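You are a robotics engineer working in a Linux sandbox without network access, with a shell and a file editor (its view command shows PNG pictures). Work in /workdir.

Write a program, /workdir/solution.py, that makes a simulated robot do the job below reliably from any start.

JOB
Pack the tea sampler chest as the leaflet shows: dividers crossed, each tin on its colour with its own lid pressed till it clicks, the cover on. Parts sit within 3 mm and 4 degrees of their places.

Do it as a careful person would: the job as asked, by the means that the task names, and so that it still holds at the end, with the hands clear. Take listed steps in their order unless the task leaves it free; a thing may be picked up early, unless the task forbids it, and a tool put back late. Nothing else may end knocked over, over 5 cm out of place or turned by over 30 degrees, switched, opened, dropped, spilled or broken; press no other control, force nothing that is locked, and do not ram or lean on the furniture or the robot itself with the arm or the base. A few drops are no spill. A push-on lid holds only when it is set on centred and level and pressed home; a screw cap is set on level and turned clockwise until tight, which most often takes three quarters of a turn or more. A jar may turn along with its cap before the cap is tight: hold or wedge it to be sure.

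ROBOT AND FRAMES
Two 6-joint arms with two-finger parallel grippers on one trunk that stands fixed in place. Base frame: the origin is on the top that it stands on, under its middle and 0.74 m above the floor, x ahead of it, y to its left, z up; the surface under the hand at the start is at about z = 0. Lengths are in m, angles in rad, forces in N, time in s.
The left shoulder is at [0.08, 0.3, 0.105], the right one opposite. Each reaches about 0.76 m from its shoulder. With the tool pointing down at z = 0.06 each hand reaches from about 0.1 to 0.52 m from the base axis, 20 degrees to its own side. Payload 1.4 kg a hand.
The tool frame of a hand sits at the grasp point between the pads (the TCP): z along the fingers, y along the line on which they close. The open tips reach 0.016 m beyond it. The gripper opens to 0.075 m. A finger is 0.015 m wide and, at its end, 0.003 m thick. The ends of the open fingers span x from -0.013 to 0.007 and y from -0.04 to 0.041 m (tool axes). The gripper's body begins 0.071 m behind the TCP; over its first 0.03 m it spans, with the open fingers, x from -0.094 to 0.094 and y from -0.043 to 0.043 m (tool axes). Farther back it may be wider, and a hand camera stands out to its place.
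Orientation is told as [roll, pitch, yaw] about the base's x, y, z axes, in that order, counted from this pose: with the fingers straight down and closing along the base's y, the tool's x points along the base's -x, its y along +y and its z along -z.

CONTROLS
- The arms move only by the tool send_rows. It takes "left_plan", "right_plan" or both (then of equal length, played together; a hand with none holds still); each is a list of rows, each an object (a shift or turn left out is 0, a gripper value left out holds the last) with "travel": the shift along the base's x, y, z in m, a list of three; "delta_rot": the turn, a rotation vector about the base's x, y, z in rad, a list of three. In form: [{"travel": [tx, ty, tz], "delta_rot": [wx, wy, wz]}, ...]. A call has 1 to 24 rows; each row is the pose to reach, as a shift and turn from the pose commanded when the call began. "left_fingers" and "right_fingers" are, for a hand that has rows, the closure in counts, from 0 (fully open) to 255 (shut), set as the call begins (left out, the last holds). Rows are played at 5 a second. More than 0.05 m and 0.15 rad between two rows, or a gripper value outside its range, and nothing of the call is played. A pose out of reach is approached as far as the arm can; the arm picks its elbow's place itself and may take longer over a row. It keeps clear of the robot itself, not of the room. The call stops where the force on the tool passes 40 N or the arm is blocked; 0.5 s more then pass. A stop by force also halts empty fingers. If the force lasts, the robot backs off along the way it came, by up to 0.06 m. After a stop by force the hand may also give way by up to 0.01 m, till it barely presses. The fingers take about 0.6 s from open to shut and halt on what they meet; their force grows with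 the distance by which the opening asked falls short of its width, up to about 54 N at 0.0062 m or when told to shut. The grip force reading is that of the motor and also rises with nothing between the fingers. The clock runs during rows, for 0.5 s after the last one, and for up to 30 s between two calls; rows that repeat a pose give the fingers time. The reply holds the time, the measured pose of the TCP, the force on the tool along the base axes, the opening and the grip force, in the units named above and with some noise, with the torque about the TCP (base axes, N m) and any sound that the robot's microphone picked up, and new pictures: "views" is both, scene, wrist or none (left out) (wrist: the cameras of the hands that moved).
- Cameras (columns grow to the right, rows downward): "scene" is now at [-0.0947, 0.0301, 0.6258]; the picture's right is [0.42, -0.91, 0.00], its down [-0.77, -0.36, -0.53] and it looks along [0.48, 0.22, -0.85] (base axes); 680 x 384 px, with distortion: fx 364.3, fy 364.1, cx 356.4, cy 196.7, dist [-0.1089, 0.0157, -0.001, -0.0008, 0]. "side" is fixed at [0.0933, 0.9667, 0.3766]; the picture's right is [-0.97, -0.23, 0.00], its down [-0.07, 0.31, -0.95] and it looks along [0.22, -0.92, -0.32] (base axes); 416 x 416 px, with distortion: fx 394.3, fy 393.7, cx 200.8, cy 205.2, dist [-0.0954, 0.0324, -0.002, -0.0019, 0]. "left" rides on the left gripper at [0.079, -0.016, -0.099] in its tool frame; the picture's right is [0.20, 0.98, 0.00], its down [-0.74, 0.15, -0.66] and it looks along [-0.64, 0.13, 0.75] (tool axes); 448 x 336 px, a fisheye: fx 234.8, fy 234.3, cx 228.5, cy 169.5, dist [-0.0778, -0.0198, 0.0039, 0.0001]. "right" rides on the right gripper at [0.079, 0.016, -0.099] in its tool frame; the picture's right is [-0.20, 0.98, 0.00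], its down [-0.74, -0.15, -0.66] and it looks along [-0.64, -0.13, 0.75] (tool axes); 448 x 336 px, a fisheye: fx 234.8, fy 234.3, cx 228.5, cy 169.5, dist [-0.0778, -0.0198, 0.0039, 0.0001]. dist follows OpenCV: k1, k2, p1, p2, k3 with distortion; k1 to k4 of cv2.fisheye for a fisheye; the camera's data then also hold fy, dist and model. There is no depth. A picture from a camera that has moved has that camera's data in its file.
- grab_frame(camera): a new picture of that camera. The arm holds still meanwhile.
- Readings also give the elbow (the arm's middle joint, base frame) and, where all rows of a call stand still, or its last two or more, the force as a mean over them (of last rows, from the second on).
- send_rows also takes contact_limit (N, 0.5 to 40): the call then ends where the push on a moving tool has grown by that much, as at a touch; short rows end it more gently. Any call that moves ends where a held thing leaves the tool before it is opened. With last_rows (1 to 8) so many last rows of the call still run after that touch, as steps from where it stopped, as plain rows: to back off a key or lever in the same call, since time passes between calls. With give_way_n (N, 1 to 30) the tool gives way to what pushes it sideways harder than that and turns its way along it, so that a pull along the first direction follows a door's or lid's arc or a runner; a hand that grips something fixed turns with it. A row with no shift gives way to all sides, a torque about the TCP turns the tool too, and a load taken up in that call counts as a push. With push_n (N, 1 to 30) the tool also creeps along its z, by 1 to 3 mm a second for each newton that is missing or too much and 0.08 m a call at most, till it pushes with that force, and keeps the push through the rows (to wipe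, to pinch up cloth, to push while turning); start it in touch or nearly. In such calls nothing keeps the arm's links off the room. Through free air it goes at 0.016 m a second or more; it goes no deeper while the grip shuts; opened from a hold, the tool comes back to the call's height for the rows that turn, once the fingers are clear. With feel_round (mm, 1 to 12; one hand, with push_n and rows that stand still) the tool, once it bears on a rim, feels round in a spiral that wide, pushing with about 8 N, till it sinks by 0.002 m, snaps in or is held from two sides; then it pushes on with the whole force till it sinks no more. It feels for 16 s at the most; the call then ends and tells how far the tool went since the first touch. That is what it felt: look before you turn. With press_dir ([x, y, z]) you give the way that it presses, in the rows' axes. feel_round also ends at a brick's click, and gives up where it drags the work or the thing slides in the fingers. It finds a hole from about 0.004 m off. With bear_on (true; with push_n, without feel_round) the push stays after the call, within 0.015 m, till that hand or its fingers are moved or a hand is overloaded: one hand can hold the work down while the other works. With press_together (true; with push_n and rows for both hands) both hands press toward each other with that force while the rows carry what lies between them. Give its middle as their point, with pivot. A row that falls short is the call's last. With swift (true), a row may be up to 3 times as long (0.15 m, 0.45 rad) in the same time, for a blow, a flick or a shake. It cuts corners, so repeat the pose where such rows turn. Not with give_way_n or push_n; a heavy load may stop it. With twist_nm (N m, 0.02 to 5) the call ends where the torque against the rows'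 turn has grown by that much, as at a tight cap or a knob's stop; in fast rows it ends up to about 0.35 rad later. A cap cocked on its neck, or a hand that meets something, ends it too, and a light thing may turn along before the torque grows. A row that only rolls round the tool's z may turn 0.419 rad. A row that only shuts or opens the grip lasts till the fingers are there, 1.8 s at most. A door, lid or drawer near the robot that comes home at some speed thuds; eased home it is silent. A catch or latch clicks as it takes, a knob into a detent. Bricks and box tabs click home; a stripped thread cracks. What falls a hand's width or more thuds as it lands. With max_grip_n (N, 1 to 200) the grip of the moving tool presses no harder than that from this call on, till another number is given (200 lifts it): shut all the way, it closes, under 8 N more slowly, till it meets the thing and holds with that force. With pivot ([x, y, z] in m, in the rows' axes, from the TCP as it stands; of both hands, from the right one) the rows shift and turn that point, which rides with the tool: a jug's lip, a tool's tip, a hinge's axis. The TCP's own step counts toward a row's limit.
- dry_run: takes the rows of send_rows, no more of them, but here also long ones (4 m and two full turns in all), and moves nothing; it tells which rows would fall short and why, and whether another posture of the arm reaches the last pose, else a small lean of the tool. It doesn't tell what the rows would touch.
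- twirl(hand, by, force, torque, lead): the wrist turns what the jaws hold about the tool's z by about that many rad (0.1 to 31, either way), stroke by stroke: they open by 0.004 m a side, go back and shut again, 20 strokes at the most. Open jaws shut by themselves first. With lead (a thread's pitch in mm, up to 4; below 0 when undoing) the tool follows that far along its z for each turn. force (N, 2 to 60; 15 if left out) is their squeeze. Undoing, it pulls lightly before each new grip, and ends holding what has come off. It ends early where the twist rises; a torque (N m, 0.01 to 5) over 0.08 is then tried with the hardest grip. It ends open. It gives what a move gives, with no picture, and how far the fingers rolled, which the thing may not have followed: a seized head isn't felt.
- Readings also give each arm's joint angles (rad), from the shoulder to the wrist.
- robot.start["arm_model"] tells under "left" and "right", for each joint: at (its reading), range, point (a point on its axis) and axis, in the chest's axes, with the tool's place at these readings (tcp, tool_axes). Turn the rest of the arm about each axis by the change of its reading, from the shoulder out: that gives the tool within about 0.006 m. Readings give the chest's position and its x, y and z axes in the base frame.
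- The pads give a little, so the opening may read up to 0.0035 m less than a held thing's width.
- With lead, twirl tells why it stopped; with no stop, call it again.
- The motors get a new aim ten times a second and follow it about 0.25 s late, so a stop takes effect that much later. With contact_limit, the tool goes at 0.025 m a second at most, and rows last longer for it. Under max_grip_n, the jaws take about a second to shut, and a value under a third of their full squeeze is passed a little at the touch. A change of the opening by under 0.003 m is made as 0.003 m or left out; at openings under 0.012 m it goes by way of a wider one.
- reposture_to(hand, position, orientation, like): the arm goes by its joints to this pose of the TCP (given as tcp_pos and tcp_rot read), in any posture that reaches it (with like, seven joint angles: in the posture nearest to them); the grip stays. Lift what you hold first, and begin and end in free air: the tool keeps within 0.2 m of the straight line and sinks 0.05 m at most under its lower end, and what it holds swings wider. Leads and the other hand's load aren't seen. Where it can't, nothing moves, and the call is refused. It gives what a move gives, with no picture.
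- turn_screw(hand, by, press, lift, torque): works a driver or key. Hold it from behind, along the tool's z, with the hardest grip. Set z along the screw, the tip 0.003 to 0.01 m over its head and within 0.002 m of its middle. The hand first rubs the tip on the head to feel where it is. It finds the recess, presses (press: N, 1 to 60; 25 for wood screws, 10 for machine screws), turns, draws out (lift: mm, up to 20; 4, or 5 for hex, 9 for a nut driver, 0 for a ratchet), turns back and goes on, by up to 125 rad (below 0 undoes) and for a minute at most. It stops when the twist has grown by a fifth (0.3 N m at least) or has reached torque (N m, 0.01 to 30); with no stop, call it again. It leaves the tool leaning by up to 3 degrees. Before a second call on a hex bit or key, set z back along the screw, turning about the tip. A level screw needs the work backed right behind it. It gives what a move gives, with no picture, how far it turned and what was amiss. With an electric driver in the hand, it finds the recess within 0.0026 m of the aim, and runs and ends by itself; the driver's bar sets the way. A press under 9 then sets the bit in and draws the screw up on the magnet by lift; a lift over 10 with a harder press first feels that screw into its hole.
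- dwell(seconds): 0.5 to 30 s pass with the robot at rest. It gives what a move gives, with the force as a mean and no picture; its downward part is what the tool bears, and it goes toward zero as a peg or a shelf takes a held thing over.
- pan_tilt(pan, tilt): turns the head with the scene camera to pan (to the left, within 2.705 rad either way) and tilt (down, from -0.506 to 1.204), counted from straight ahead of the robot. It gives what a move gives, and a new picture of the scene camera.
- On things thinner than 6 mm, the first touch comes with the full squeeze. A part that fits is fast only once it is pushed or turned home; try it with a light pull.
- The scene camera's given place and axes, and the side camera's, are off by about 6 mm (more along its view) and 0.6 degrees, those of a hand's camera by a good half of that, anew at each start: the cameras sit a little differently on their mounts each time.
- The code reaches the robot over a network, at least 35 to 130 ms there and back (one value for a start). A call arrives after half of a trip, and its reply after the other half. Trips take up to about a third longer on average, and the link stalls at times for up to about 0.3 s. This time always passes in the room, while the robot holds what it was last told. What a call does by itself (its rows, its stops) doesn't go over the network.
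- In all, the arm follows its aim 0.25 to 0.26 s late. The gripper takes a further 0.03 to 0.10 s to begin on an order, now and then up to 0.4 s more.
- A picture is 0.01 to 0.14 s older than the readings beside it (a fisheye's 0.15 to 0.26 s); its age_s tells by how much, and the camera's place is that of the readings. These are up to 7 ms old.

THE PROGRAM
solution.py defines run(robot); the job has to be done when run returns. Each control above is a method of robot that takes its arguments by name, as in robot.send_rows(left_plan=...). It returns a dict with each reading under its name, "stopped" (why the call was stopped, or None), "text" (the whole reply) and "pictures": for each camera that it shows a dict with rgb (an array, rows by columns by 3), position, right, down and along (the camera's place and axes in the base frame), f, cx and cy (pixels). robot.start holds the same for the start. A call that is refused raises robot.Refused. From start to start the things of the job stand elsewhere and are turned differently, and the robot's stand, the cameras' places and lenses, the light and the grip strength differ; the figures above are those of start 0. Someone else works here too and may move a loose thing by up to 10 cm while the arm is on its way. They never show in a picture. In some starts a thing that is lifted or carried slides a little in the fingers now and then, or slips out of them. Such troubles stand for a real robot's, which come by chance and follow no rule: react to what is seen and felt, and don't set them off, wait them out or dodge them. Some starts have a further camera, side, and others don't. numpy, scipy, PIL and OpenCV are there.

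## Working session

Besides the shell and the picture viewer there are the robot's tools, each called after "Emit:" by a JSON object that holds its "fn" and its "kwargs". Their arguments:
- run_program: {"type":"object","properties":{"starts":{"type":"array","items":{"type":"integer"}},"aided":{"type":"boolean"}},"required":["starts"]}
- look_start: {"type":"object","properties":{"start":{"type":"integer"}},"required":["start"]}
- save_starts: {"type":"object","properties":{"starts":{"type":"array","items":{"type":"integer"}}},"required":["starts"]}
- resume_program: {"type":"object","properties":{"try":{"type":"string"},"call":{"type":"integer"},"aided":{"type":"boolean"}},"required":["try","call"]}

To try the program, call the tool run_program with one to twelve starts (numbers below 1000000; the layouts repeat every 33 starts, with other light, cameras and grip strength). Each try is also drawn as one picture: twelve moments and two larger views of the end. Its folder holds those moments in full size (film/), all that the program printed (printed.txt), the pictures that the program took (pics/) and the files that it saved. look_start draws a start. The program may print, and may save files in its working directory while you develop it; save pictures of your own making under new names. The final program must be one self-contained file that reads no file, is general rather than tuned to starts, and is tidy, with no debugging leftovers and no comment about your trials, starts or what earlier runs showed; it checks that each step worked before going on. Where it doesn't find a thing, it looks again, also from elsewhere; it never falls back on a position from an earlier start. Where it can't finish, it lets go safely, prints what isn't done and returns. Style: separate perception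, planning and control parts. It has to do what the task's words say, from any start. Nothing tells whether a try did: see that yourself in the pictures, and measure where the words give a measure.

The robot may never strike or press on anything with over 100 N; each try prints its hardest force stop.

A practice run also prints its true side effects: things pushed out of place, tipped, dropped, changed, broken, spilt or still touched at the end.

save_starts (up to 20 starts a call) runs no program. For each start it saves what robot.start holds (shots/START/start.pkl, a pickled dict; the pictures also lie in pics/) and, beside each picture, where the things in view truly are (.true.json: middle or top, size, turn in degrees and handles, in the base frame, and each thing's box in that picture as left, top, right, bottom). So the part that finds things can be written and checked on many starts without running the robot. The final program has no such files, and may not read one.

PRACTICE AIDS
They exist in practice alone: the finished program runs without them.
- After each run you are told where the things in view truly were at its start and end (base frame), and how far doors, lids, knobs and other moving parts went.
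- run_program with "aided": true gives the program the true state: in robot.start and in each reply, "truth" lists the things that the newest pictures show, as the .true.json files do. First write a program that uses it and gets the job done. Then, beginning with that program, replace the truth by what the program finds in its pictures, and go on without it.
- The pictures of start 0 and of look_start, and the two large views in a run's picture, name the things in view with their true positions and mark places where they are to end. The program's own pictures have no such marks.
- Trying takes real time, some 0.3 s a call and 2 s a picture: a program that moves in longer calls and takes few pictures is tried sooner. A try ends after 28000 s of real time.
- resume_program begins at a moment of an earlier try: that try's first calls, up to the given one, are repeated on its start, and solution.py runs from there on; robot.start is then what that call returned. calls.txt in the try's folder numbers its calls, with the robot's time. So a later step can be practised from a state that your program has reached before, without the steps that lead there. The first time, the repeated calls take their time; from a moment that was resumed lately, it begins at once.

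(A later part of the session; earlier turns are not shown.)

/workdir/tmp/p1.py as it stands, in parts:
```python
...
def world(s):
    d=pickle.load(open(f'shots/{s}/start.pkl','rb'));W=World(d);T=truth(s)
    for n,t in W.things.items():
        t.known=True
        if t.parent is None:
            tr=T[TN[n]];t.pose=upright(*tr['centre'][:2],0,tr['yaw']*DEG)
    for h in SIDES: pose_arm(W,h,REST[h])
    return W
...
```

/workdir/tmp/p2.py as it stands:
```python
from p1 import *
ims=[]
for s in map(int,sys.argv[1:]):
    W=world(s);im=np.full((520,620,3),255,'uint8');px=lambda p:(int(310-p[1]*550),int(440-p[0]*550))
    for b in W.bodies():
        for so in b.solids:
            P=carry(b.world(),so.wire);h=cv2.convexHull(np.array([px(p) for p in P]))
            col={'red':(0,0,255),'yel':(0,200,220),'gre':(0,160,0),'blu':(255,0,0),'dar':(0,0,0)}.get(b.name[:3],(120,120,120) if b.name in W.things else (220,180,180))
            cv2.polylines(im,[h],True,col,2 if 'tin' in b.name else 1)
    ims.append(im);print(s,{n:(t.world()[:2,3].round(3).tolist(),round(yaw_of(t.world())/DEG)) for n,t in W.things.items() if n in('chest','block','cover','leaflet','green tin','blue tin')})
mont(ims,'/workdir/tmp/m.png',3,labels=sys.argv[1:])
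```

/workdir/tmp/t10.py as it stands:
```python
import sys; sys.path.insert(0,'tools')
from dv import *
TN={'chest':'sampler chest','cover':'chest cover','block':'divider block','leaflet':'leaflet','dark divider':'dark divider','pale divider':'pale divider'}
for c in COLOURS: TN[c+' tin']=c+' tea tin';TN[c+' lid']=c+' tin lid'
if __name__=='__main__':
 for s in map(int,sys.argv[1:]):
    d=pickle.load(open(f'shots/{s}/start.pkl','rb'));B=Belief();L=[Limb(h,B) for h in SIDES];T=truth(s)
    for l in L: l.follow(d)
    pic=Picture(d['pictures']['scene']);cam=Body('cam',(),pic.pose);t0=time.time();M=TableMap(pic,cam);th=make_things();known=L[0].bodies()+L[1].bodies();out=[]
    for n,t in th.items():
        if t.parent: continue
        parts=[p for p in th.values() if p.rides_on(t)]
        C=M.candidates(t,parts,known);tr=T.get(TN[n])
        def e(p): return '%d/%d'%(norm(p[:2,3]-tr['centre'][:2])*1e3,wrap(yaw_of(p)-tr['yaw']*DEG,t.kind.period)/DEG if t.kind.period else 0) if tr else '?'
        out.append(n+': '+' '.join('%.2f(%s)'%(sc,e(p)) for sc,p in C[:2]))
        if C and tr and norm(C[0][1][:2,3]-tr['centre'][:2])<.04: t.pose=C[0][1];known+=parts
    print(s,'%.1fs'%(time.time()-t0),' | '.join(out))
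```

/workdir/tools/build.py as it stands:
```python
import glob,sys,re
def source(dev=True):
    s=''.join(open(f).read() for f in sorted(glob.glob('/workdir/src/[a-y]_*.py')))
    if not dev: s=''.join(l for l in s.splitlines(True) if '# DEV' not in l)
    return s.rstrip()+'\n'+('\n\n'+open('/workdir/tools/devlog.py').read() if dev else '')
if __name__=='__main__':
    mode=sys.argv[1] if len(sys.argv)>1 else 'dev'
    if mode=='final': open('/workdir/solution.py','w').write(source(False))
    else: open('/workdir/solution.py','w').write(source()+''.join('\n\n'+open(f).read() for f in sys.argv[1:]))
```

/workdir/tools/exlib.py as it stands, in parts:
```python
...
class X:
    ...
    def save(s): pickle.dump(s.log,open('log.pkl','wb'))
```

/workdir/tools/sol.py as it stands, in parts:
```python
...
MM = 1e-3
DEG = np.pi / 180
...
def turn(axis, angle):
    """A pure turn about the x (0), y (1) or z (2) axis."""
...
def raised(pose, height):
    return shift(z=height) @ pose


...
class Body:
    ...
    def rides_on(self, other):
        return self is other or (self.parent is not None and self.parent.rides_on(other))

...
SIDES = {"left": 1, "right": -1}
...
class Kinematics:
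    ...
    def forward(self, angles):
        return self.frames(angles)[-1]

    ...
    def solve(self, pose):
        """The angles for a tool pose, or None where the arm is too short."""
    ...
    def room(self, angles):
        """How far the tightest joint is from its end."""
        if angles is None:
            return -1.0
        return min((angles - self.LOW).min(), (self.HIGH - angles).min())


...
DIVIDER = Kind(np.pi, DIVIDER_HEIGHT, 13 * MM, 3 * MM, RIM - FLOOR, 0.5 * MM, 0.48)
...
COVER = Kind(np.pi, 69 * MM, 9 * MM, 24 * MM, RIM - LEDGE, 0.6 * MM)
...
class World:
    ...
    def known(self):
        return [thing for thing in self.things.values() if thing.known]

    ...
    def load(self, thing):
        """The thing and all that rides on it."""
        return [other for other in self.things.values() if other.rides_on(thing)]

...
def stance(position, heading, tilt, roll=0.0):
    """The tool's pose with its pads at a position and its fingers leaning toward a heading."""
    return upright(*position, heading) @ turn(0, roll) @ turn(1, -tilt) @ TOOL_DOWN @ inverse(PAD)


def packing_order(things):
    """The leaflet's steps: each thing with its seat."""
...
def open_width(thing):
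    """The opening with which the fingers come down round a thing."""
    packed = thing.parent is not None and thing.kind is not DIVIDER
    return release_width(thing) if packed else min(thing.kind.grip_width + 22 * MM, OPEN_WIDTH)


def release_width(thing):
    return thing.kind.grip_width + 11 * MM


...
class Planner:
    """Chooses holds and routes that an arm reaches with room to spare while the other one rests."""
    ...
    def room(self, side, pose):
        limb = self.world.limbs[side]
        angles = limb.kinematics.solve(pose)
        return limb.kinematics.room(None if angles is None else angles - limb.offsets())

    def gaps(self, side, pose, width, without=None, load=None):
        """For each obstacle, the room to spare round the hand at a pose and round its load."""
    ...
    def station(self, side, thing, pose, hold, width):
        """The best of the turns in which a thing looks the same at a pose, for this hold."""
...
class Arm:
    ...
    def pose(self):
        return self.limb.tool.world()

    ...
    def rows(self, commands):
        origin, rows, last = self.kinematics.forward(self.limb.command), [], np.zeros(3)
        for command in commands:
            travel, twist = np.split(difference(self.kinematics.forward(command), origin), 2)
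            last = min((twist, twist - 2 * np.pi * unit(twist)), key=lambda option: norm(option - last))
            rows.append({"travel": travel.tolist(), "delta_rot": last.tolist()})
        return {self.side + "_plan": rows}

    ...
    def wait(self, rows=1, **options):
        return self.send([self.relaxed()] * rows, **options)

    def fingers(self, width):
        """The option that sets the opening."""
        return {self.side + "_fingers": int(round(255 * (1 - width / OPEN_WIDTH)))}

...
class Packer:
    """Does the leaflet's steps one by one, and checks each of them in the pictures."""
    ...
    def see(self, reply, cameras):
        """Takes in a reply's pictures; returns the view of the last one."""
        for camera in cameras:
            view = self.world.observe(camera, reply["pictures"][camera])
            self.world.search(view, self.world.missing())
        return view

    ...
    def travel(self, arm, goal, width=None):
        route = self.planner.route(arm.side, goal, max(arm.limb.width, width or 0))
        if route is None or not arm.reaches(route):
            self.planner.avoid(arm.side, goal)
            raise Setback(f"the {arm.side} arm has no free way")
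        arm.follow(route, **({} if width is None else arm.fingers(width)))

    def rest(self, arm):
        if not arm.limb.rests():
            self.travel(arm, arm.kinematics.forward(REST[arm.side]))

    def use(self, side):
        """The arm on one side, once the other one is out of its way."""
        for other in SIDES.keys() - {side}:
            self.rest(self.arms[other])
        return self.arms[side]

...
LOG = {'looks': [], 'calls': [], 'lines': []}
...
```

View /workdir/tmp/m.png

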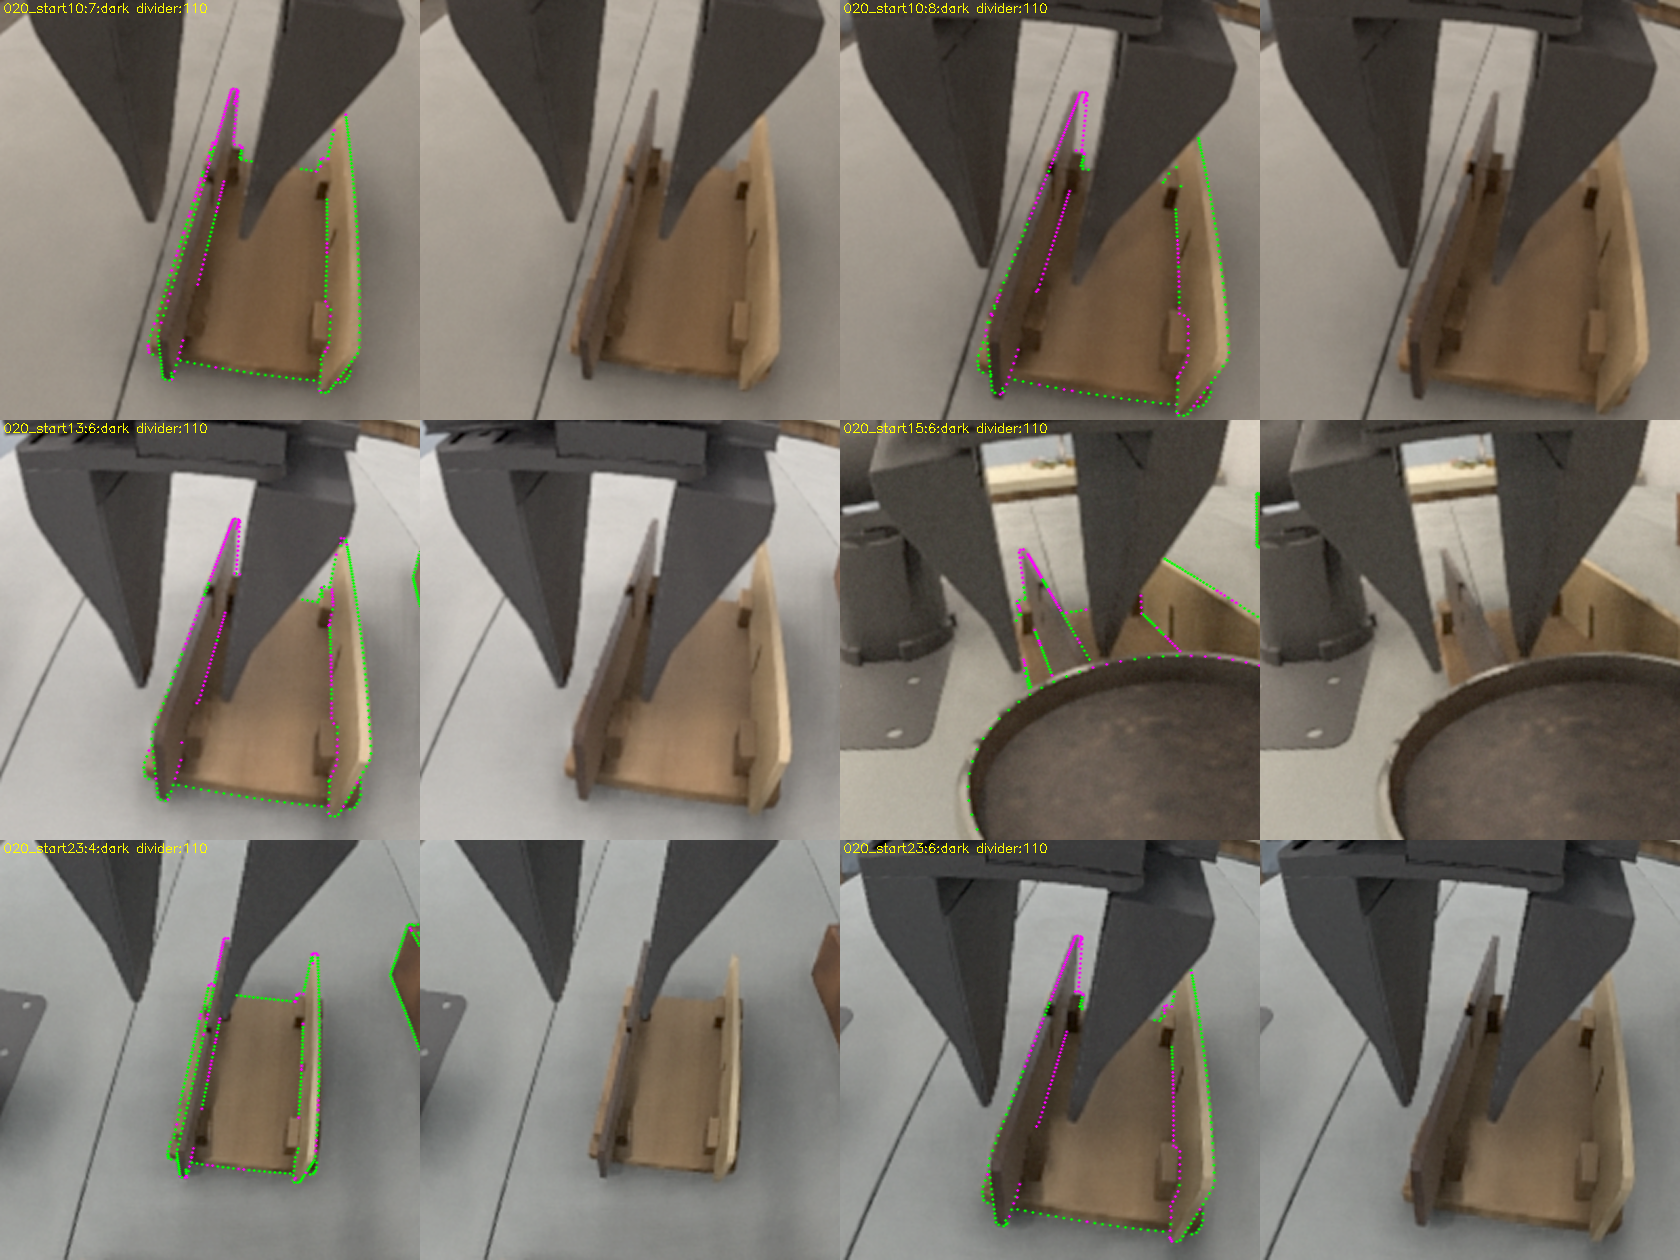

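```bash
cd /workdir; python3 tmp/p2.py 4 8 17 20 31 7 && python3 -c "
from PIL import Image
a=Image.open('/workdir/tmp/m.png');a.resize((a.width*3//4,a.height*3//4),Image.LANCZOS).save('/workdir/tmp/m.png')"
```

```text
4 {'chest': ([0.285, 0.113], -86), 'cover': ([0.335, 0.344], -90), 'block': ([0.197, 0.28], -88), 'leaflet': ([0.572, 0.061], -93), 'green tin': ([0.151, -0.042], -91), 'blue tin': ([0.011, -0.131], 159)}
8 {'chest': ([0.317, 0.211], -89), 'cover': ([0.401, 0.44], 100), 'block': ([0.255, 0.445], -91), 'leaflet': ([0.627, 0.248], -89), 'green tin': ([0.154, 0.315], 64), 'blue tin': ([0.34, -0.273], -21)}
17 {'chest': ([0.336, 0.124], -68), 'cover': ([0.393, 0.397], -93), 'block': ([0.187, 0.35], -66), 'leaflet': ([0.6, 0.232], -94), 'green tin': ([0.371, -0.025], -91), 'blue tin': ([0.443, -0.136], 21)}
20 {'chest': ([0.517, -0.004], -156), 'cover': ([0.768, -0.101], -158), 'block': ([0.724, 0.145], -175), 'leaflet': ([0.588, -0.346], 179), 'green tin': ([0.317, 0.031], 164), 'blue tin': ([0.354, 0.281], -76)}
31 {'chest': ([0.371, 0.144], 171), 'cover': ([0.38, 0.381], -178), 'block': ([0.181, 0.343], -81), 'leaflet': ([0.605, 0.207], -82), 'green tin': ([0.308, -0.058], -154), 'blue tin': ([0.16, 0.014], -13)}
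7 {'chest': ([0.328, 0.217], -6), 'cover': ([0.339, 0.422], -79), 'block': ([0.184, 0.401], -104), 'leaflet': ([0.562, 0.283], -87), 'green tin': ([0.384, -0.165], 143), 'blue tin': ([0.273, -0.235], 41)}
```

View /workdir/tmp/m.png

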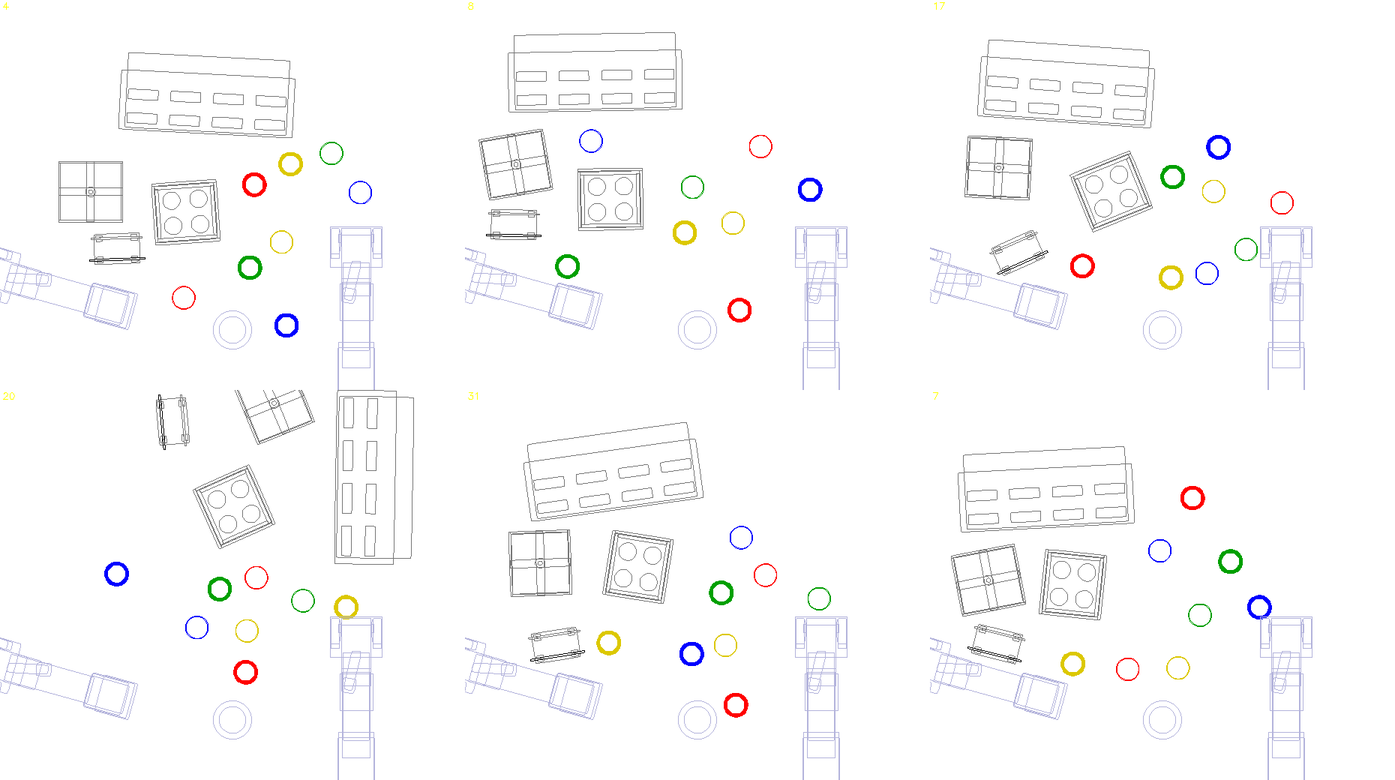

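```bash
cd /workdir; cat > tmp/p3.py <<'EOF'
from p1 import *
s=int(sys.argv[1]);W=world(s);P=Planner(W);t=W.things[sys.argv[2]];rows=[]
steps=dict(packing_order(W.things))
for o,seat in packing_order(W.things):
    if o is t: break
    o.parent,o.pose=seat.parent,seat.pose
def names(): return [x.name for x in W.known() if not x.rides_on(t)]+['mast','o0','o1','o2','o3','otool','of','of','link0','link1','table']
for side in SIDES:
  for tilt in range(-30,71,10):
   for roll in eval(os.environ.get('ROLL','(0,)')):
    for off in ((-.058,-.045,-.028,0,.028,.045,.058) if t.kind is DIVIDER else (0,)):
      for ang in np.arange(0,6.28,t.kind.period if t.kind is DIVIDER else 15*DEG):
        hold=stance((off,0,t.kind.height-t.kind.grip_depth),0,tilt*DEG,roll*DEG);low=t.world()@turn(2,ang)@hold
        r=min(P.room(side,low),P.room(side,raised(low,.04)))
        if r>0:
            g=np.minimum(P.gaps(side,low,open_width(t),t),P.gaps(side,raised(low,.04),open_width(t),t))
            rows.append((min(g.min()/MM,r*100),side,tilt,roll,off,round(ang/DEG),round(r,2),names()[g.argmin()],round(g.min()/MM,1),W.limbs[side].kinematics.solve(low), round(P.station(side,t,steps[t].world(),hold,release_width(t)).cost,1) if g.min()>-.01 else None))
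for r in sorted(rows,key=lambda r:-r[0])[:int(os.environ.get('N',10))]: print(*r[1:])
EOF
for a in "17 dark_divider" "31 dark_divider" "8 green_tin" "20 pale_divider" "20 cover"; do set -- $a; echo "== $a"; python3 tmp/p3.py $1 "${2/_/ }"; done
```

```text
== 17 dark_divider
left -30 0 0.058 180 0.16 block 6.5 [ 1.44  0.06  0.78 -0.38 -0.26  0.49] inf
left 0 0 0.058 0 0.29 block 6.4 [-0.36 -0.42  0.92 -0.5  -0.   -0.79] inf
left -10 0 0.058 180 0.24 block 6.2 [ 1.28 -0.3   0.89 -0.46 -0.11  0.7 ] inf
left -10 0 0.058 0 0.25 block 6.2 [-0.48 -0.26  0.86 -0.47  0.11 -0.66] inf
left -20 0 0.058 0 0.21 block 6.1 [-0.57 -0.08  0.8  -0.42  0.19 -0.55] inf
left -20 0 0.058 180 0.21 block 6.1 [ 1.37 -0.12  0.84 -0.43 -0.2   0.59] inf
left -30 0 0.028 180 0.17 block 5.6 [ 1.36 -0.04  0.87 -0.4  -0.3   0.56] inf
left -30 0 0.045 180 0.17 block 5.6 [ 1.41  0.02  0.82 -0.39 -0.28  0.52] inf
left -10 0 0.045 0 0.24 block 5.6 [-0.44 -0.3   0.9  -0.46  0.11 -0.71] inf
left -20 0 0.028 0 0.2 block 5.6 [-0.48 -0.19  0.89 -0.42  0.22 -0.64] inf
== 31 dark_divider
left -30 0 0 180 0.16 link0 8.8 [ 1.15 -0.05  0.89 -0.39 -0.28  0.52] inf
left -30 0 0.058 180 0.14 block 6.5 [ 1.28  0.14  0.69 -0.35 -0.22  0.39] inf
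left 0 0 0.058 180 0.3 block 6.4 [ 1.06 -0.39  0.9  -0.51 -0.    0.67] inf
left -10 0 0.058 180 0.26 block 6.2 [ 1.16 -0.22  0.83 -0.47 -0.09  0.56] inf
left -20 0 0.058 180 0.2 block 6.1 [ 1.23 -0.04  0.76 -0.41 -0.16  0.47] inf
left -10 0 0.045 180 0.25 block 5.6 [ 1.12 -0.27  0.87 -0.46 -0.1   0.6 ] inf
left -30 0 0.028 180 0.15 block 5.6 [ 1.22  0.04  0.8  -0.37 -0.25  0.45] inf
left -30 0 0.045 180 0.15 block 5.6 [ 1.26  0.1   0.73 -0.36 -0.23  0.41] inf
left -20 0 0.028 180 0.2 block 5.6 [ 1.16 -0.14  0.86 -0.41 -0.19  0.54] inf
left -20 0 0.045 180 0.2 block 5.6 [ 1.2  -0.08  0.8  -0.42 -0.17  0.5 ] inf
== 8 green_tin
left -20 0 0 345 0.11 link1 8.5 [ 0.52 -0.15  0.8  -0.32 -0.11  0.31] 3.9
left -10 0 0 345 0.15 link1 7.7 [ 0.47 -0.35  0.87 -0.36 -0.07  0.38] 3.5
left -30 0 0 345 0.06 link1 8.0 [ 0.56  0.04  0.74 -0.27 -0.15  0.26] 4.1
left -30 0 0 0 0.07 link0 1.9 [ 0.72 -0.01  0.79 -0.29 -0.2   0.35] 4.1
left -20 0 0 0 0.11 link1 1.5 [ 0.66 -0.2   0.84 -0.33 -0.15  0.43] 3.9
left -30 0 0 330 0.05 link1 -0.1 [ 0.41  0.07  0.71 -0.26 -0.09  0.16] 4.1
left -30 0 0 315 0.05 link1 -0.8 [ 0.26  0.09  0.69 -0.26 -0.04  0.06] 4.1
left -10 0 0 0 0.14 link1 -1.4 [ 0.58 -0.39  0.89 -0.35 -0.09  0.53] 3.5
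right 60 0 0 45 0.77 o0 -1.6 [ 1.3   0.79 -0.24 -1.51  0.51  0.33] 4.2
left -30 0 0 300 0.05 link1 -1.6 [ 0.11  0.09  0.69 -0.25  0.02 -0.03] 4.1
== 20 pale_divider
left 60 0 0 180 0.22 table -11.1 [-0.35  1.1  -0.74 -1.36  0.37  0.23] None
left 60 0 -0.028 180 0.54 chest -11.4 [-0.37  0.95 -0.47 -1.48  0.39  0.24] None
left 50 0 -0.058 180 0.39 chest -11.5 [-0.37  0.94 -0.57 -1.19  0.35  0.31] None
left 60 0 -0.045 180 0.67 chest -11.5 [-0.38  0.89 -0.34 -1.54  0.4   0.25] None
left 60 0 -0.058 180 0.77 chest -11.7 [-0.39  0.84 -0.26 -1.57  0.41  0.25] None
left 50 0 -0.045 180 0.23 chest -11.9 [-0.36  1.01 -0.7  -1.13  0.34  0.3 ] None
left 70 0 -0.058 180 1.01 table -38.8 [-0.41  0.81 -0.04 -1.94  0.47  0.18] None
left 70 0 -0.045 180 0.93 table -38.8 [-0.4   0.85 -0.12 -1.91  0.46  0.18] None
left 70 0 -0.028 180 0.82 table -38.8 [-0.38  0.91 -0.22 -1.86  0.44  0.17] None
left 70 0 0 180 0.62 table -38.8 [-0.36  1.01 -0.42 -1.77  0.42  0.16] None
== 20 cover
right 70 0 0 165 0.06 table -7.5 [ 0.31  1.18 -0.87 -1.52 -0.18 -0.07] 0.1
right 70 0 0 180 0.09 table -7.5 [ 0.25  1.17 -0.85 -1.54  0.13  0.05] 0.1
```

```bash
cd /workdir; cat > tmp/p4.py <<'EOF'
from p1 import *
s=int(sys.argv[1]);W=world(s);P=Planner(W);t=W.things[sys.argv[2]];rows=[]
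steps=dict(packing_order(W.things))
for o,seat in packing_order(W.things):
    if o is t: break
    o.parent,o.pose=seat.parent,seat.pose
names=[x.name for x in W.known() if not x.rides_on(t)]+['mast','o0','o1','o2','o3','otool','of','of','link0','link1','table']
def best(side,pose,hold,w,rise):
    out=[(-99,)]
    for ang in np.arange(0,6.28,t.kind.period or 15*DEG):
        low=pose@turn(2,ang)@hold;r=min(P.room(side,low),P.room(side,raised(low,rise)))
        if r>0:
            g=np.minimum(P.gaps(side,low,w,t),P.gaps(side,raised(low,rise),w,t));out.append((round(min(g.min()/MM,r*100),1),round(ang/DEG),round(r,2),names[g.argmin()],W.limbs[side].kinematics.solve(low)))
    return max(out,key=lambda o:o[0])
for side in SIDES:
  for tilt in eval(os.environ.get('TILT','range(-30,71,10)')):
   for roll in eval(os.environ.get('ROLL','(0,)')):
    for head in (np.arange(0,180,15) if t.kind is COVER else (0,)):
     for off in ((-.058,-.052,-.045,-.028,-.014,0,.014,.028,.045) if t.kind is DIVIDER else (0,)):
        hold=stance((off,0,t.kind.height-t.kind.grip_depth),head*DEG,tilt*DEG,roll*DEG)
        a=best(side,t.world(),hold,open_width(t),.035)
        if a[0]>-15:
            b=best(side,steps[t].world(),hold,release_width(t),.04);rows.append((min(a[0],b[0]),side,tilt,roll,head,off,*a,'|',*b))
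for r in sorted(rows,key=lambda r:-r[0])[:int(os.environ.get('N',8))]: print(*r[1:])
EOF
for a in "17 dark_divider" "31 dark_divider" ; do set -- $a; echo "== $a"; python3 tmp/p4.py $1 "${2/_/ }"; done
```

```text
== 17 dark_divider
left -10 0 0 0.028 3.4 0 0.25 link0 [-0.36 -0.36  0.93 -0.45  0.12 -0.78] | 4.7 0 0.08 chest [-0.71  0.65 -0.23 -0.27  0.08 -0.47]
left 0 0 0 0.045 4.1 0 0.29 link1 [-0.3  -0.47  0.94 -0.48 -0.   -0.85] | -0.1 0 0.25 chest [-0.7   0.55 -0.11 -0.44 -0.   -0.49]
left -10 0 0 0.045 5.6 0 0.27 block [-0.44 -0.3   0.9  -0.46  0.11 -0.71] | -3.0 0 0.03 chest [-0.73  0.72 -0.34 -0.22  0.08 -0.45]
right 50 0 0 -0.058 -5.0 180 0.55 chest [ 1.23  0.86 -0.44 -1.13  0.55  0.54] | -3.9 180 0.7 chest [ 0.67  0.6  -0.05 -0.87  0.82  1.14]
left 10 0 0 0.045 -5.2 0 0.3 link1 [-0.11 -0.6   0.98 -0.48 -0.15 -1.03] | 3.1 0 0.46 chest [-0.66  0.39  0.1  -0.64 -0.09 -0.52]
left -10 0 0 0.014 -5.4 0 0.24 link0 [-0.3  -0.41  0.96 -0.43  0.13 -0.85] | 10.7 0 0.12 chest [-0.7   0.6  -0.15 -0.3   0.08 -0.48]
left 0 0 0 0.028 -5.7 0 0.27 link1 [-0.21 -0.52  0.97 -0.45 -0.   -0.95] | 8.9 0 0.28 chest [-0.68  0.49 -0.02 -0.47 -0.   -0.51]
right 50 0 0 -0.052 -4.8 180 0.51 chest [ 1.24  0.88 -0.48 -1.12  0.55  0.54] | -5.7 180 0.71 green tin [ 0.69  0.6  -0.06 -0.88  0.82  1.12]
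== 31 dark_divider
left 0 0 0 0.045 5.6 180 0.3 block [ 1.01 -0.44  0.93 -0.49 -0.    0.72] | -0.1 180 0.17 chest [-0.4   0.67 -0.31 -0.36 -0.    0.24]
left -10 0 0 0.014 -1.2 180 0.24 link0 [ 1.   -0.38  0.94 -0.43 -0.12  0.72] | 0.9 180 0.01 chest [-0.4   0.73 -0.37 -0.2  -0.04  0.24]
left 0 0 0 0.028 -2.6 180 0.27 link1 [ 0.93 -0.5   0.96 -0.46 -0.    0.8 ] | 8.9 180 0.22 chest [-0.41  0.6  -0.2  -0.4  -0.    0.25]
left 10 0 0 0.045 -3.5 180 0.32 link0 [ 0.84 -0.6   0.98 -0.5   0.13  0.88] | 3.1 180 0.43 chest [-0.42  0.49 -0.05 -0.62  0.05  0.26]
left -10 0 0 0 -11.0 180 0.22 link0 [ 0.94 -0.43  0.97 -0.42 -0.12  0.78] | 5.4 180 0.05 chest [-0.41  0.67 -0.27 -0.24 -0.04  0.25]
left 0 0 0 0.014 -11.3 180 0.25 link1 [ 0.85 -0.55  0.98 -0.44 -0.    0.88] | 16.1 180 0.25 chest [-0.42  0.55 -0.11 -0.44 -0.    0.26]
right 40 0 0 -0.028 -11.8 180 0.03 o1 [ 1.36  1.03 -0.83 -0.86  0.23  0.28] | -9.6 180 0.08 yellow tin [ 1.15  0.96 -0.76 -0.41 -0.67 -1.24]
left 10 0 0 0.028 -12.8 180 0.28 link0 [ 0.73 -0.64  1.   -0.46  0.15  0.99] | 13.1 180 0.46 chest [-0.43  0.43  0.05 -0.65  0.05  0.27]
```

```bash
cd /workdir; grep -h ' dry ' runs/0*/notes.txt | cut -c1-220 | head; grep -l ' dry ' runs/0*/notes.txt; python3 - <<'EOF'
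import pickle
L=pickle.load(open('/workdir/runs/020_start27/log.pkl','rb'))
n=0
for name,kw,r in L['calls']:
    if name=='dry_run' and ('fall short' in str(r.keys()) or n==0): print(r); n+=1
EOF
cat tools/resume.py
```

```text
[156/56]       dry left hand would fall short: row 6, 7 (row 6: the arm would meet the robot's body; short by 0.009 m and 0.017 rad; no clear posture reaches the last po
[354/119]       dry right hand would fall short: row 15, 16, 17, 18 (row 15: joint 6 at its end (1 is at the shoulder); short by 0.005 m and 3.089 rad; another posture of
[375/125]       dry right hand would fall short: row 15, 16, 17, 18 (row 15: joint 6 at its end (1 is at the shoulder); short by 0.005 m and 3.089 rad; another posture of
[396/131]       dry right hand would fall short: row 15, 16, 17, 18 (row 15: joint 6 at its end (1 is at the shoulder); short by 0.005 m and 3.107 rad; another posture of
[417/137]       dry right hand would fall short: row 15, 16, 17, 18 (row 15: joint 6 at its end (1 is at the shoulder); short by 0.005 m and 3.107 rad; another posture of
[438/143]       dry right hand would fall short: row 15, 16, 17, 18 (row 15: joint 6 at its end (1 is at the shoulder); short by 0.005 m and 3.089 rad; another posture of
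[459/149]       dry right hand would fall short: row 15, 16, 17, 18 (row 15: joint 6 at its end (1 is at the shoulder); short by 0.005 m and 3.089 rad; another posture of
[480/155]       dry right hand would fall short: row 15, 16, 17, 18 (row 15: joint 6 at its end (1 is at the shoulder); short by 0.005 m and 3.107 rad; another posture of
[154/60]       dry left hand would fall short: row 4 (row 4: the arm would meet the other arm; short by 0.022 m and 0.017 rad; no clear posture reaches the last pose fro
runs/018_start1/notes.txt
runs/018_start30/notes.txt
runs/020_start27/notes.txt
{'stopped': None, 'text': 'every row is in reach', 'every row is in reach': '', 'truth': [{'name': 'sampler chest', 'centre': [0.226, 0.155, 0.021], 'size': [0.156, 0.148, 0.042], 'yaw': -179.0, 'tilt': 0, 'foot_top_z': [0.0, 0.042]}, {'name': 'dark divider', 'centre': [0.181, 0.319, 0.025], 'size': [0.134, 0.003, 0.033], 'yaw': -62.0, 'tilt': 0, 'foot_top_z': [0.008, 0.041]}, {'name': 'pale divider', 'centre': [0.227, 0.344, 0.025], 'size': [0.126, 0.003, 0.033], 'yaw': -62.0, 'tilt': 0, 'foot_top_z': [0.008, 0.041]}, {'name': 'red tea tin', 'centre': [0.269, -0.068, 0.029], 'size': [0.054, 0.054, 0.058], 'yaw': 71.0, 'tilt': 0, 'foot_top_z': [0.0, 0.058]}, {'name': 'yellow tea tin', 'centre': [0.155, -0.038, 0.029], 'size': [0.054, 0.054, 0.058], 'yaw': 59.0, 'tilt': 0, 'foot_top_z': [0.0, 0.058]}, {'name': 'green tea tin', 'centre': [0.411, 0.097, 0.029], 'size': [0.054, 0.054, 0.058], 'yaw': 179.0, 'tilt': 0, 'foot_top_z': [0.0, 0.058]}, {'name': 'blue tea tin', 'centre': [0.225, -0.15, 0.029], 'size': [0.054, 0.054, 0.058], 'yaw': 179.0, 'tilt': 0, 'foot_top_z': [0.0, 0.058]}, {'name': 'chest cover', 'centre': [0.388, 0.333, 0.035], 'size': [0.155, 0.147, 0.069], 'yaw': -98.0, 'tilt':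 0, 'foot_top_z': [0.0, 0.069]}, {'name': 'red tin lid', 'centre': [0.361, -0.104, 0.008], 'size': [0.055, 0.055, 0.015], 'yaw': -99.0, 'tilt': 0, 'foot_top_z': [0.0, 0.015]}, {'name': 'yellow tin lid', 'centre': [0.329, -0.186, 0.008], 'size': [0.055, 0.055, 0.015], 'yaw': 95.0, 'tilt': 0, 'foot_top_z': [0.0, 0.015]}, {'name': 'green tin lid', 'centre': [0.47, -0.22, 0.008], 'size': [0.055, 0.055, 0.015], 'yaw': -178.0, 'tilt': 0, 'foot_top_z': [0.0, 0.015]}, {'name': 'blue tin lid', 'centre': [0.264, -0.273, 0.008], 'size': [0.055, 0.055, 0.015], 'yaw': -89.0, 'tilt': 0, 'foot_top_z': [0.0, 0.015]}, {'name': 'divider block', 'centre': [0.204, 0.332, 0.01], 'size': [0.11, 0.072, 0.02], 'yaw': -62.0, 'tilt': 0, 'foot_top_z': [0.0, 0.02]}, {'name': 'leaflet', 'centre': [0.612, 0.049, 0.133], 'size': [0.42, 0.193, 0.265], 'yaw': -82.0, 'tilt': 0, 'foot_top_z': [0.0, 0.265]}], 'pictures': {}}
{'stopped': None, 'text': 'left hand would fall short: row 4 (row 4: the arm would meet the other arm; short by 0.022 m and 0.017 rad; no clear posture reaches the last pose from here; it does with the tool turned by [0.0, -0.244, 0.105] rad about the base axes)', 'left hand would fall short': 'row 4 (row 4: the arm would meet the other arm; short by 0.022 m and 0.017 rad; no clear posture reaches the last pose from here; it does with the tool turned by [0.0, -0.244, 0.105] rad about the base axes)', 'truth': [{'name': 'sampler chest', 'centre': [0.226, 0.155, 0.021], 'size': [0.156, 0.148, 0.042], 'yaw': -179.0, 'tilt': 0, 'foot_top_z': [0.0, 0.042]}, {'name': 'dark divider', 'centre': [0.227, 0.155, 0.025], 'size': [0.134, 0.003, 0.033], 'yaw': 1.0, 'tilt': 0, 'foot_top_z': [0.008, 0.041]}, {'name': 'pale divider', 'centre': [0.227, 0.155, 0.025], 'size': [0.126, 0.003, 0.033], 'yaw':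 -88.0, 'tilt': 0, 'foot_top_z': [0.008, 0.041]}, {'name': 'red tea tin', 'centre': [0.259, 0.125, 0.037], 'size': [0.054, 0.054, 0.058], 'yaw': 59.0, 'tilt': 0, 'foot_top_z': [0.008, 0.066]}, {'name': 'yellow tea tin', 'centre': [0.194, 0.123, 0.037], 'size': [0.054, 0.054, 0.058], 'yaw': 122.0, 'tilt': 0, 'foot_top_z': [0.008, 0.066]}, {'name': 'green tea tin', 'centre': [0.259, 0.187, 0.037], 'size': [0.054, 0.054, 0.058], 'yaw': 136.0, 'tilt': 0, 'foot_top_z': [0.008, 0.066]}, {'name': 'blue tea tin', 'centre': [0.225, -0.15, 0.029], 'size': [0.054, 0.054, 0.058], 'yaw': 179.0, 'tilt': 0, 'foot_top_z': [0.0, 0.058]}, {'name': 'chest cover', 'centre': [0.388, 0.333, 0.035], 'size': [0.155, 0.147, 0.069], 'yaw': -98.0, 'tilt': 0, 'foot_top_z': [0.0, 0.069]}, {'name': 'red tin lid', 'centre': [0.361, -0.104, 0.008], 'size': [0.055, 0.055, 0.015], 'yaw': -99.0, 'tilt': 0, 'foot_top_z': [0.0, 0.015]}, {'name': 'yellow tin lid', 'centre': [0.329, -0.186, 0.008], 'size': [0.055, 0.055, 0.015], 'yaw': 95.0, 'tilt': 0, 'foot_top_z': [0.0, 0.015]}, {'name': 'green tin lid', 'centre': [0.47, -0.22, 0.008], 'size': [0.055, 0.055, 0.015], 'yaw': -178.0, 'tilt': 0, 'foot_top_z': [0.0, 0.015]}, {'name': 'blue tin lid', 'centre': [0.264, -0.273, 0.008], 'size': [0.055, 0.055, 0.015], 'yaw': -89.0, 'tilt': 0, 'foot_top_z': [0.0, 0.015]}, {'name': 'leaflet', 'centre': [0.612, 0.049, 0.133], 'size': [0.42, 0.193, 0.265], 'yaw': -82.0, 'tilt': 0, 'foot_top_z': [0.0, 0.265]}], 'pictures': {}}
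def resumed(robot, run, look):
    import glob
    L = pickle.load(open(glob.glob('/workdir/runs/%s*' % run)[0] + '/log.pkl', 'rb'))
    P = Packer(robot); restore(P.world, L['looks'][look - 1][4]); P.world.follow(robot.start)
    return P
```

```bash
cd /workdir; python3 - <<'EOF'
import pickle,numpy as np
np.set_printoptions(precision=2,suppress=True)
L=pickle.load(open('/workdir/runs/018_start30/log.pkl','rb'))
name,kw,r=L['calls'][353];print(r['text'][:400])
print(np.array([x['travel']+x['delta_rot'] for x in kw['right_plan']])[10:])
L=pickle.load(open('/workdir/runs/020_start27/log.pkl','rb'))
for i in range(412,428):
    name,kw,r=L['calls'][i];k=[k for k in kw if 'plan' in k]
    print(i+1,name,k and len(kw[k[0]]),k and np.array(kw[k[0]][-1]['delta_rot']),r['stopped'],r.get('right_joint angles'))
EOF
```

```text
right hand would fall short: row 15, 16, 17, 18 (row 15: joint 6 at its end (1 is at the shoulder); short by 0.005 m and 3.089 rad; another posture of the arm reaches the last pose)
[[-0.01  0.06  0.01 -0.49  0.19  2.35]
 [-0.01  0.06  0.01 -0.57  0.16  2.55]
 [-0.01  0.07  0.01 -0.66  0.11  2.75]
 [-0.02  0.07  0.01 -0.76  0.04  2.95]
 [-0.02  0.08  0.01  0.78  0.06 -2.92]
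 [-0.02  0.08  0.01  0.77  0.14 -2.71]
 [-0.03  0.08  0.01  0.75  0.22 -2.49]
 [-0.03  0.08  0.01  0.74  0.26 -2.4 ]]
413 dry_run 18 [0.73 0.22 0.04] None None
414 send_rows 24 [0.53 0.15 0.05] None [-0.077, -0.752, 0.0, 2.108, 1.274, 1.599, -0.028]
415 send_rows 13 [ 0.2   0.08 -0.01] None [-0.077, -0.752, 0.0, 2.108, 1.274, 1.599, -0.028]
416 dry_run 22 [ 0.65  0.11 -1.56] None None
417 send_rows 24 [ 0.65  0.11 -1.56] None [-0.059, -0.504, 0.0, 2.072, 1.321, 1.587, 1.67]
418 pan_tilt [] [] None [-0.059, -0.504, 0.0, 2.072, 1.321, 1.587, 1.67]
419 send_rows 1 [-0.01  0.   -0.  ] None [-0.061, -0.506, 0.0, 2.073, 1.321, 1.59, 1.67]
420 pan_tilt [] [] None [-0.061, -0.506, 0.0, 2.073, 1.321, 1.588, 1.67]
421 send_rows 1 [0. 0. 0.] None [-0.061, -0.506, 0.0, 2.073, 1.321, 1.588, 1.67]
422 dry_run 22 [-0.64 -0.12  1.58] None None
423 send_rows 24 [-0.64 -0.12  1.58] None [-0.061, -0.752, 0.0, 2.115, 1.278, 1.6, -0.019]
424 dry_run 17 [ 0.95  0.44 -3.1 ] None None
425 send_rows 24 [ 0.43  0.49 -2.41] None [-0.061, -0.752, 0.0, 2.117, 1.278, 1.6, -0.021]
426 send_rows 11 [ 0.1  -0.12 -0.8 ] None [-0.061, -0.752, 0.0, 2.117, 1.278, 1.6, -0.021]
427 pan_tilt [] [] None [-0.061, -0.752, 0.0, 2.117, 1.278, 1.6, -0.021]
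428 send_rows 1 [-0.    0.01  0.01] None [-0.061, -0.752, 0.0, 2.117, 1.278, 1.6, -0.021]
```

```bash
cd /workdir; cat > tmp/probe.py <<'EOF'
def _run(robot):
    import re
    P = Packer(robot); P.see(robot.start, ["scene"]); W = P.world
    for a in P.arms.values(): P.rest(a)
    rng = np.random.default_rng(int(abs(robot.start['left_tcp_pos'][0]) * 1e4) + int(abs(robot.start['right_tcp_pos'][2]) * 1e7)); out = []
    for t in W.things.values(): t.known = False
    for side in SIDES:
        arm = P.use(side); K = arm.kinematics; other = [s for s in SIDES if s != side][0]
        P.travel(arm, K.forward((-0.4 * SIDES[side], 0.1, -0.1, -0.4, 0, 0)))
        for width in (0.075, 0.025):
            arm.wait(4, **arm.fingers(width)); n = 0
            while n < 110:
                kind = rng.choice(['own', 'own', 'mast', 'other'])
                z = rng.choice([0.007, 0.03, 0.045, 0.06, 0.09, 0.125]); tilt = rng.uniform(-20, 50) * DEG
                if kind == 'own': a = rng.uniform(-1.2, 1.2); end = K.base[:2] + 0.06 * np.array([np.cos(a), np.sin(a)]); d = np.array([np.cos(a), np.sin(a)])
                elif kind == 'mast': a = rng.uniform(-0.5, 1.7) * SIDES[side]; d = np.array([np.cos(a), np.sin(a)]); end = 0.04 * d
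                else: a = rng.uniform(0.2, 1.8) * SIDES[side]; d = np.array([np.cos(a), np.sin(a)]); end = np.array([rng.uniform(0.06, 0.25), W.limbs[other].kinematics.base[1]]) + 0.02 * d
                head = np.arctan2(*(end + 0.08 * d - K.base[:2])[::-1]) + rng.uniform(-1.7, 1.7)
                poses = [stance((*(end + d * s), z), head, tilt) for s in np.arange(0.2, 0, -0.007)]
                ok = [K.room(K.solve(p)) > 0.03 for p in poses]
                if not any(ok): continue
                i0 = ok.index(True); i1 = (ok + [False]).index(False, i0); poses = poses[i0:i1]
                G = [P.planner.gaps(side, p, width)[:-1].min() for p in poses]
                if G[0] < 0.025 or min(G) > 0.0: continue
                k = max(0, next(i for i, g in enumerate(G) if g < 0.025) - 5); poses = poses[k:k + 20]
                q0 = arm.limb.command; qs = [K.solve(p) for p in poses]
                qs = list(np.linspace(q0, qs[0], 5)[1:-1]) + qs
                r = robot.dry_run(**arm.rows(qs)); n += 1
                out.append((side, width, kind, qs, r['text'], W.limbs[other].read))
    pickle.dump(out, open('probe.pkl', 'wb')); LOG['calls'][:] = LOG['calls'][-1:]
EOF
python3 tools/build.py tmp/probe.py
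```

```text
(no output)
```

Emit:
{"fn": "run_program", "kwargs": {"starts": [0,1]}}

```text
start 0: the program ran to its end; ended at 98 s after 454 calls; force stops 0; side effects: none; picture: runs/021_start0/film.png
truly, at the start (base frame, m): sampler chest middle [0.388, 0.226, 0.021], turned -175.0 degrees; dark divider middle [0.194, 0.392, 0.025], turned -77.0 degrees; pale divider middle [0.245, 0.403, 0.025], turned -77.0 degrees; red tea tin middle [0.313, 0.021, 0.029], turned -108.0 degrees; yellow tea tin middle [0.114, 0.123, 0.029], turned -78.0 degrees; green tea tin middle [0.506, -0.082, 0.029], turned -102.0 degrees; blue tea tin middle [0.213, 0.045, 0.029], turned -101.0 degrees; chest cover middle [0.426, 0.446, 0.035], turned 93.0 degrees; red tin lid middle [0.41, 0.062, 0.008], turned 56.0 degrees; yellow tin lid middle [0.401, -0.082, 0.008], turned 84.0 degrees; green tin lid middle [0.217, -0.045, 0.008], turned 137.0 degrees; blue tin lid middle [0.208, -0.152, 0.008], turned -8.0 degrees; divider block middle [0.22, 0.398, 0.01], turned -77.0 degrees; leaflet middle [0.631, 0.185, 0.133], turned -92.0 degrees
truly, at the end (base frame, m): sampler chest middle [0.388, 0.226, 0.021], turned -175.0 degrees; dark divider middle [0.194, 0.392, 0.025], turned -77.0 degrees; pale divider middle [0.245, 0.403, 0.025], turned -77.0 degrees; red tea tin middle [0.313, 0.021, 0.029], turned -108.0 degrees; yellow tea tin middle [0.114, 0.123, 0.029], turned -78.0 degrees; green tea tin middle [0.506, -0.082, 0.029], turned -102.0 degrees; blue tea tin middle [0.213, 0.045, 0.029], turned -101.0 degrees; chest cover middle [0.426, 0.446, 0.035], turned 93.0 degrees; red tin lid middle [0.41, 0.062, 0.008], turned 56.0 degrees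; yellow tin lid middle [0.401, -0.082, 0.008], turned 84.0 degrees; green tin lid middle [0.217, -0.045, 0.008], turned 137.0 degrees; blue tin lid middle [0.208, -0.152, 0.008], turned -8.0 degrees; divider block middle [0.22, 0.398, 0.01], turned -77.0 degrees; leaflet middle [0.631, 0.185, 0.133], turned -92.0 degrees
calls 1 looks 1 cpu 22 t None

start 1: the program ran to its end; ended at 102 s after 454 calls; force stops 0; side effects: none; picture: runs/021_start1/film.png
truly, at the start (base frame, m): sampler chest middle [0.398, 0.083, 0.021], turned -92.0 degrees; dark divider middle [0.198, 0.288, 0.025], turned -70.0 degrees; pale divider middle [0.247, 0.306, 0.025], turned -70.0 degrees; red tea tin middle [0.222, 0.169, 0.029], turned -162.0 degrees; yellow tea tin middle [0.267, -0.217, 0.029], turned 11.0 degrees; green tea tin middle [0.172, -0.029, 0.029], turned -14.0 degrees; blue tea tin middle [0.098, -0.171, 0.029], turned 172.0 degrees; chest cover middle [0.383, 0.311, 0.035], turned -101.0 degrees; red tin lid middle [0.37, -0.112, 0.008], turned -28.0 degrees; yellow tin lid middle [0.357, -0.346, 0.008], turned -55.0 degrees; green tin lid middle [0.402, -0.252, 0.008], turned -137.0 degrees; blue tin lid middle [0.523, -0.133, 0.008], turned -132.0 degrees; divider block middle [0.223, 0.297, 0.01], turned -70.0 degrees; leaflet middle [0.63, 0.161, 0.133], turned -85.0 degrees
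truly, at the end (base frame, m): sampler chest middle [0.398, 0.083, 0.021], turned -92.0 degrees; dark divider middle [0.198, 0.288, 0.025], turned -70.0 degrees; pale divider middle [0.247, 0.306, 0.025], turned -70.0 degrees; red tea tin middle [0.222, 0.169, 0.029], turned -162.0 degrees; yellow tea tin middle [0.267, -0.217, 0.029], turned 11.0 degrees; green tea tin middle [0.172, -0.029, 0.029], turned -14.0 degrees; blue tea tin middle [0.098, -0.171, 0.029], turned 172.0 degrees; chest cover middle [0.383, 0.311, 0.035], turned -101.0 degrees; red tin lid middle [0.37, -0.112, 0.008], turned -28.0 degrees; yellow tin lid middle [0.357, -0.346, 0.008], turned -55.0 degrees; green tin lid middle [0.402, -0.252, 0.008], turned -137.0 degrees; blue tin lid middle [0.523, -0.133, 0.008], turned -132.0 degrees; divider block middle [0.223, 0.297, 0.01], turned -70.0 degrees; leaflet middle [0.63, 0.161, 0.133], turned -85.0 degrees
calls 1 looks 1 cpu 22 t None
```

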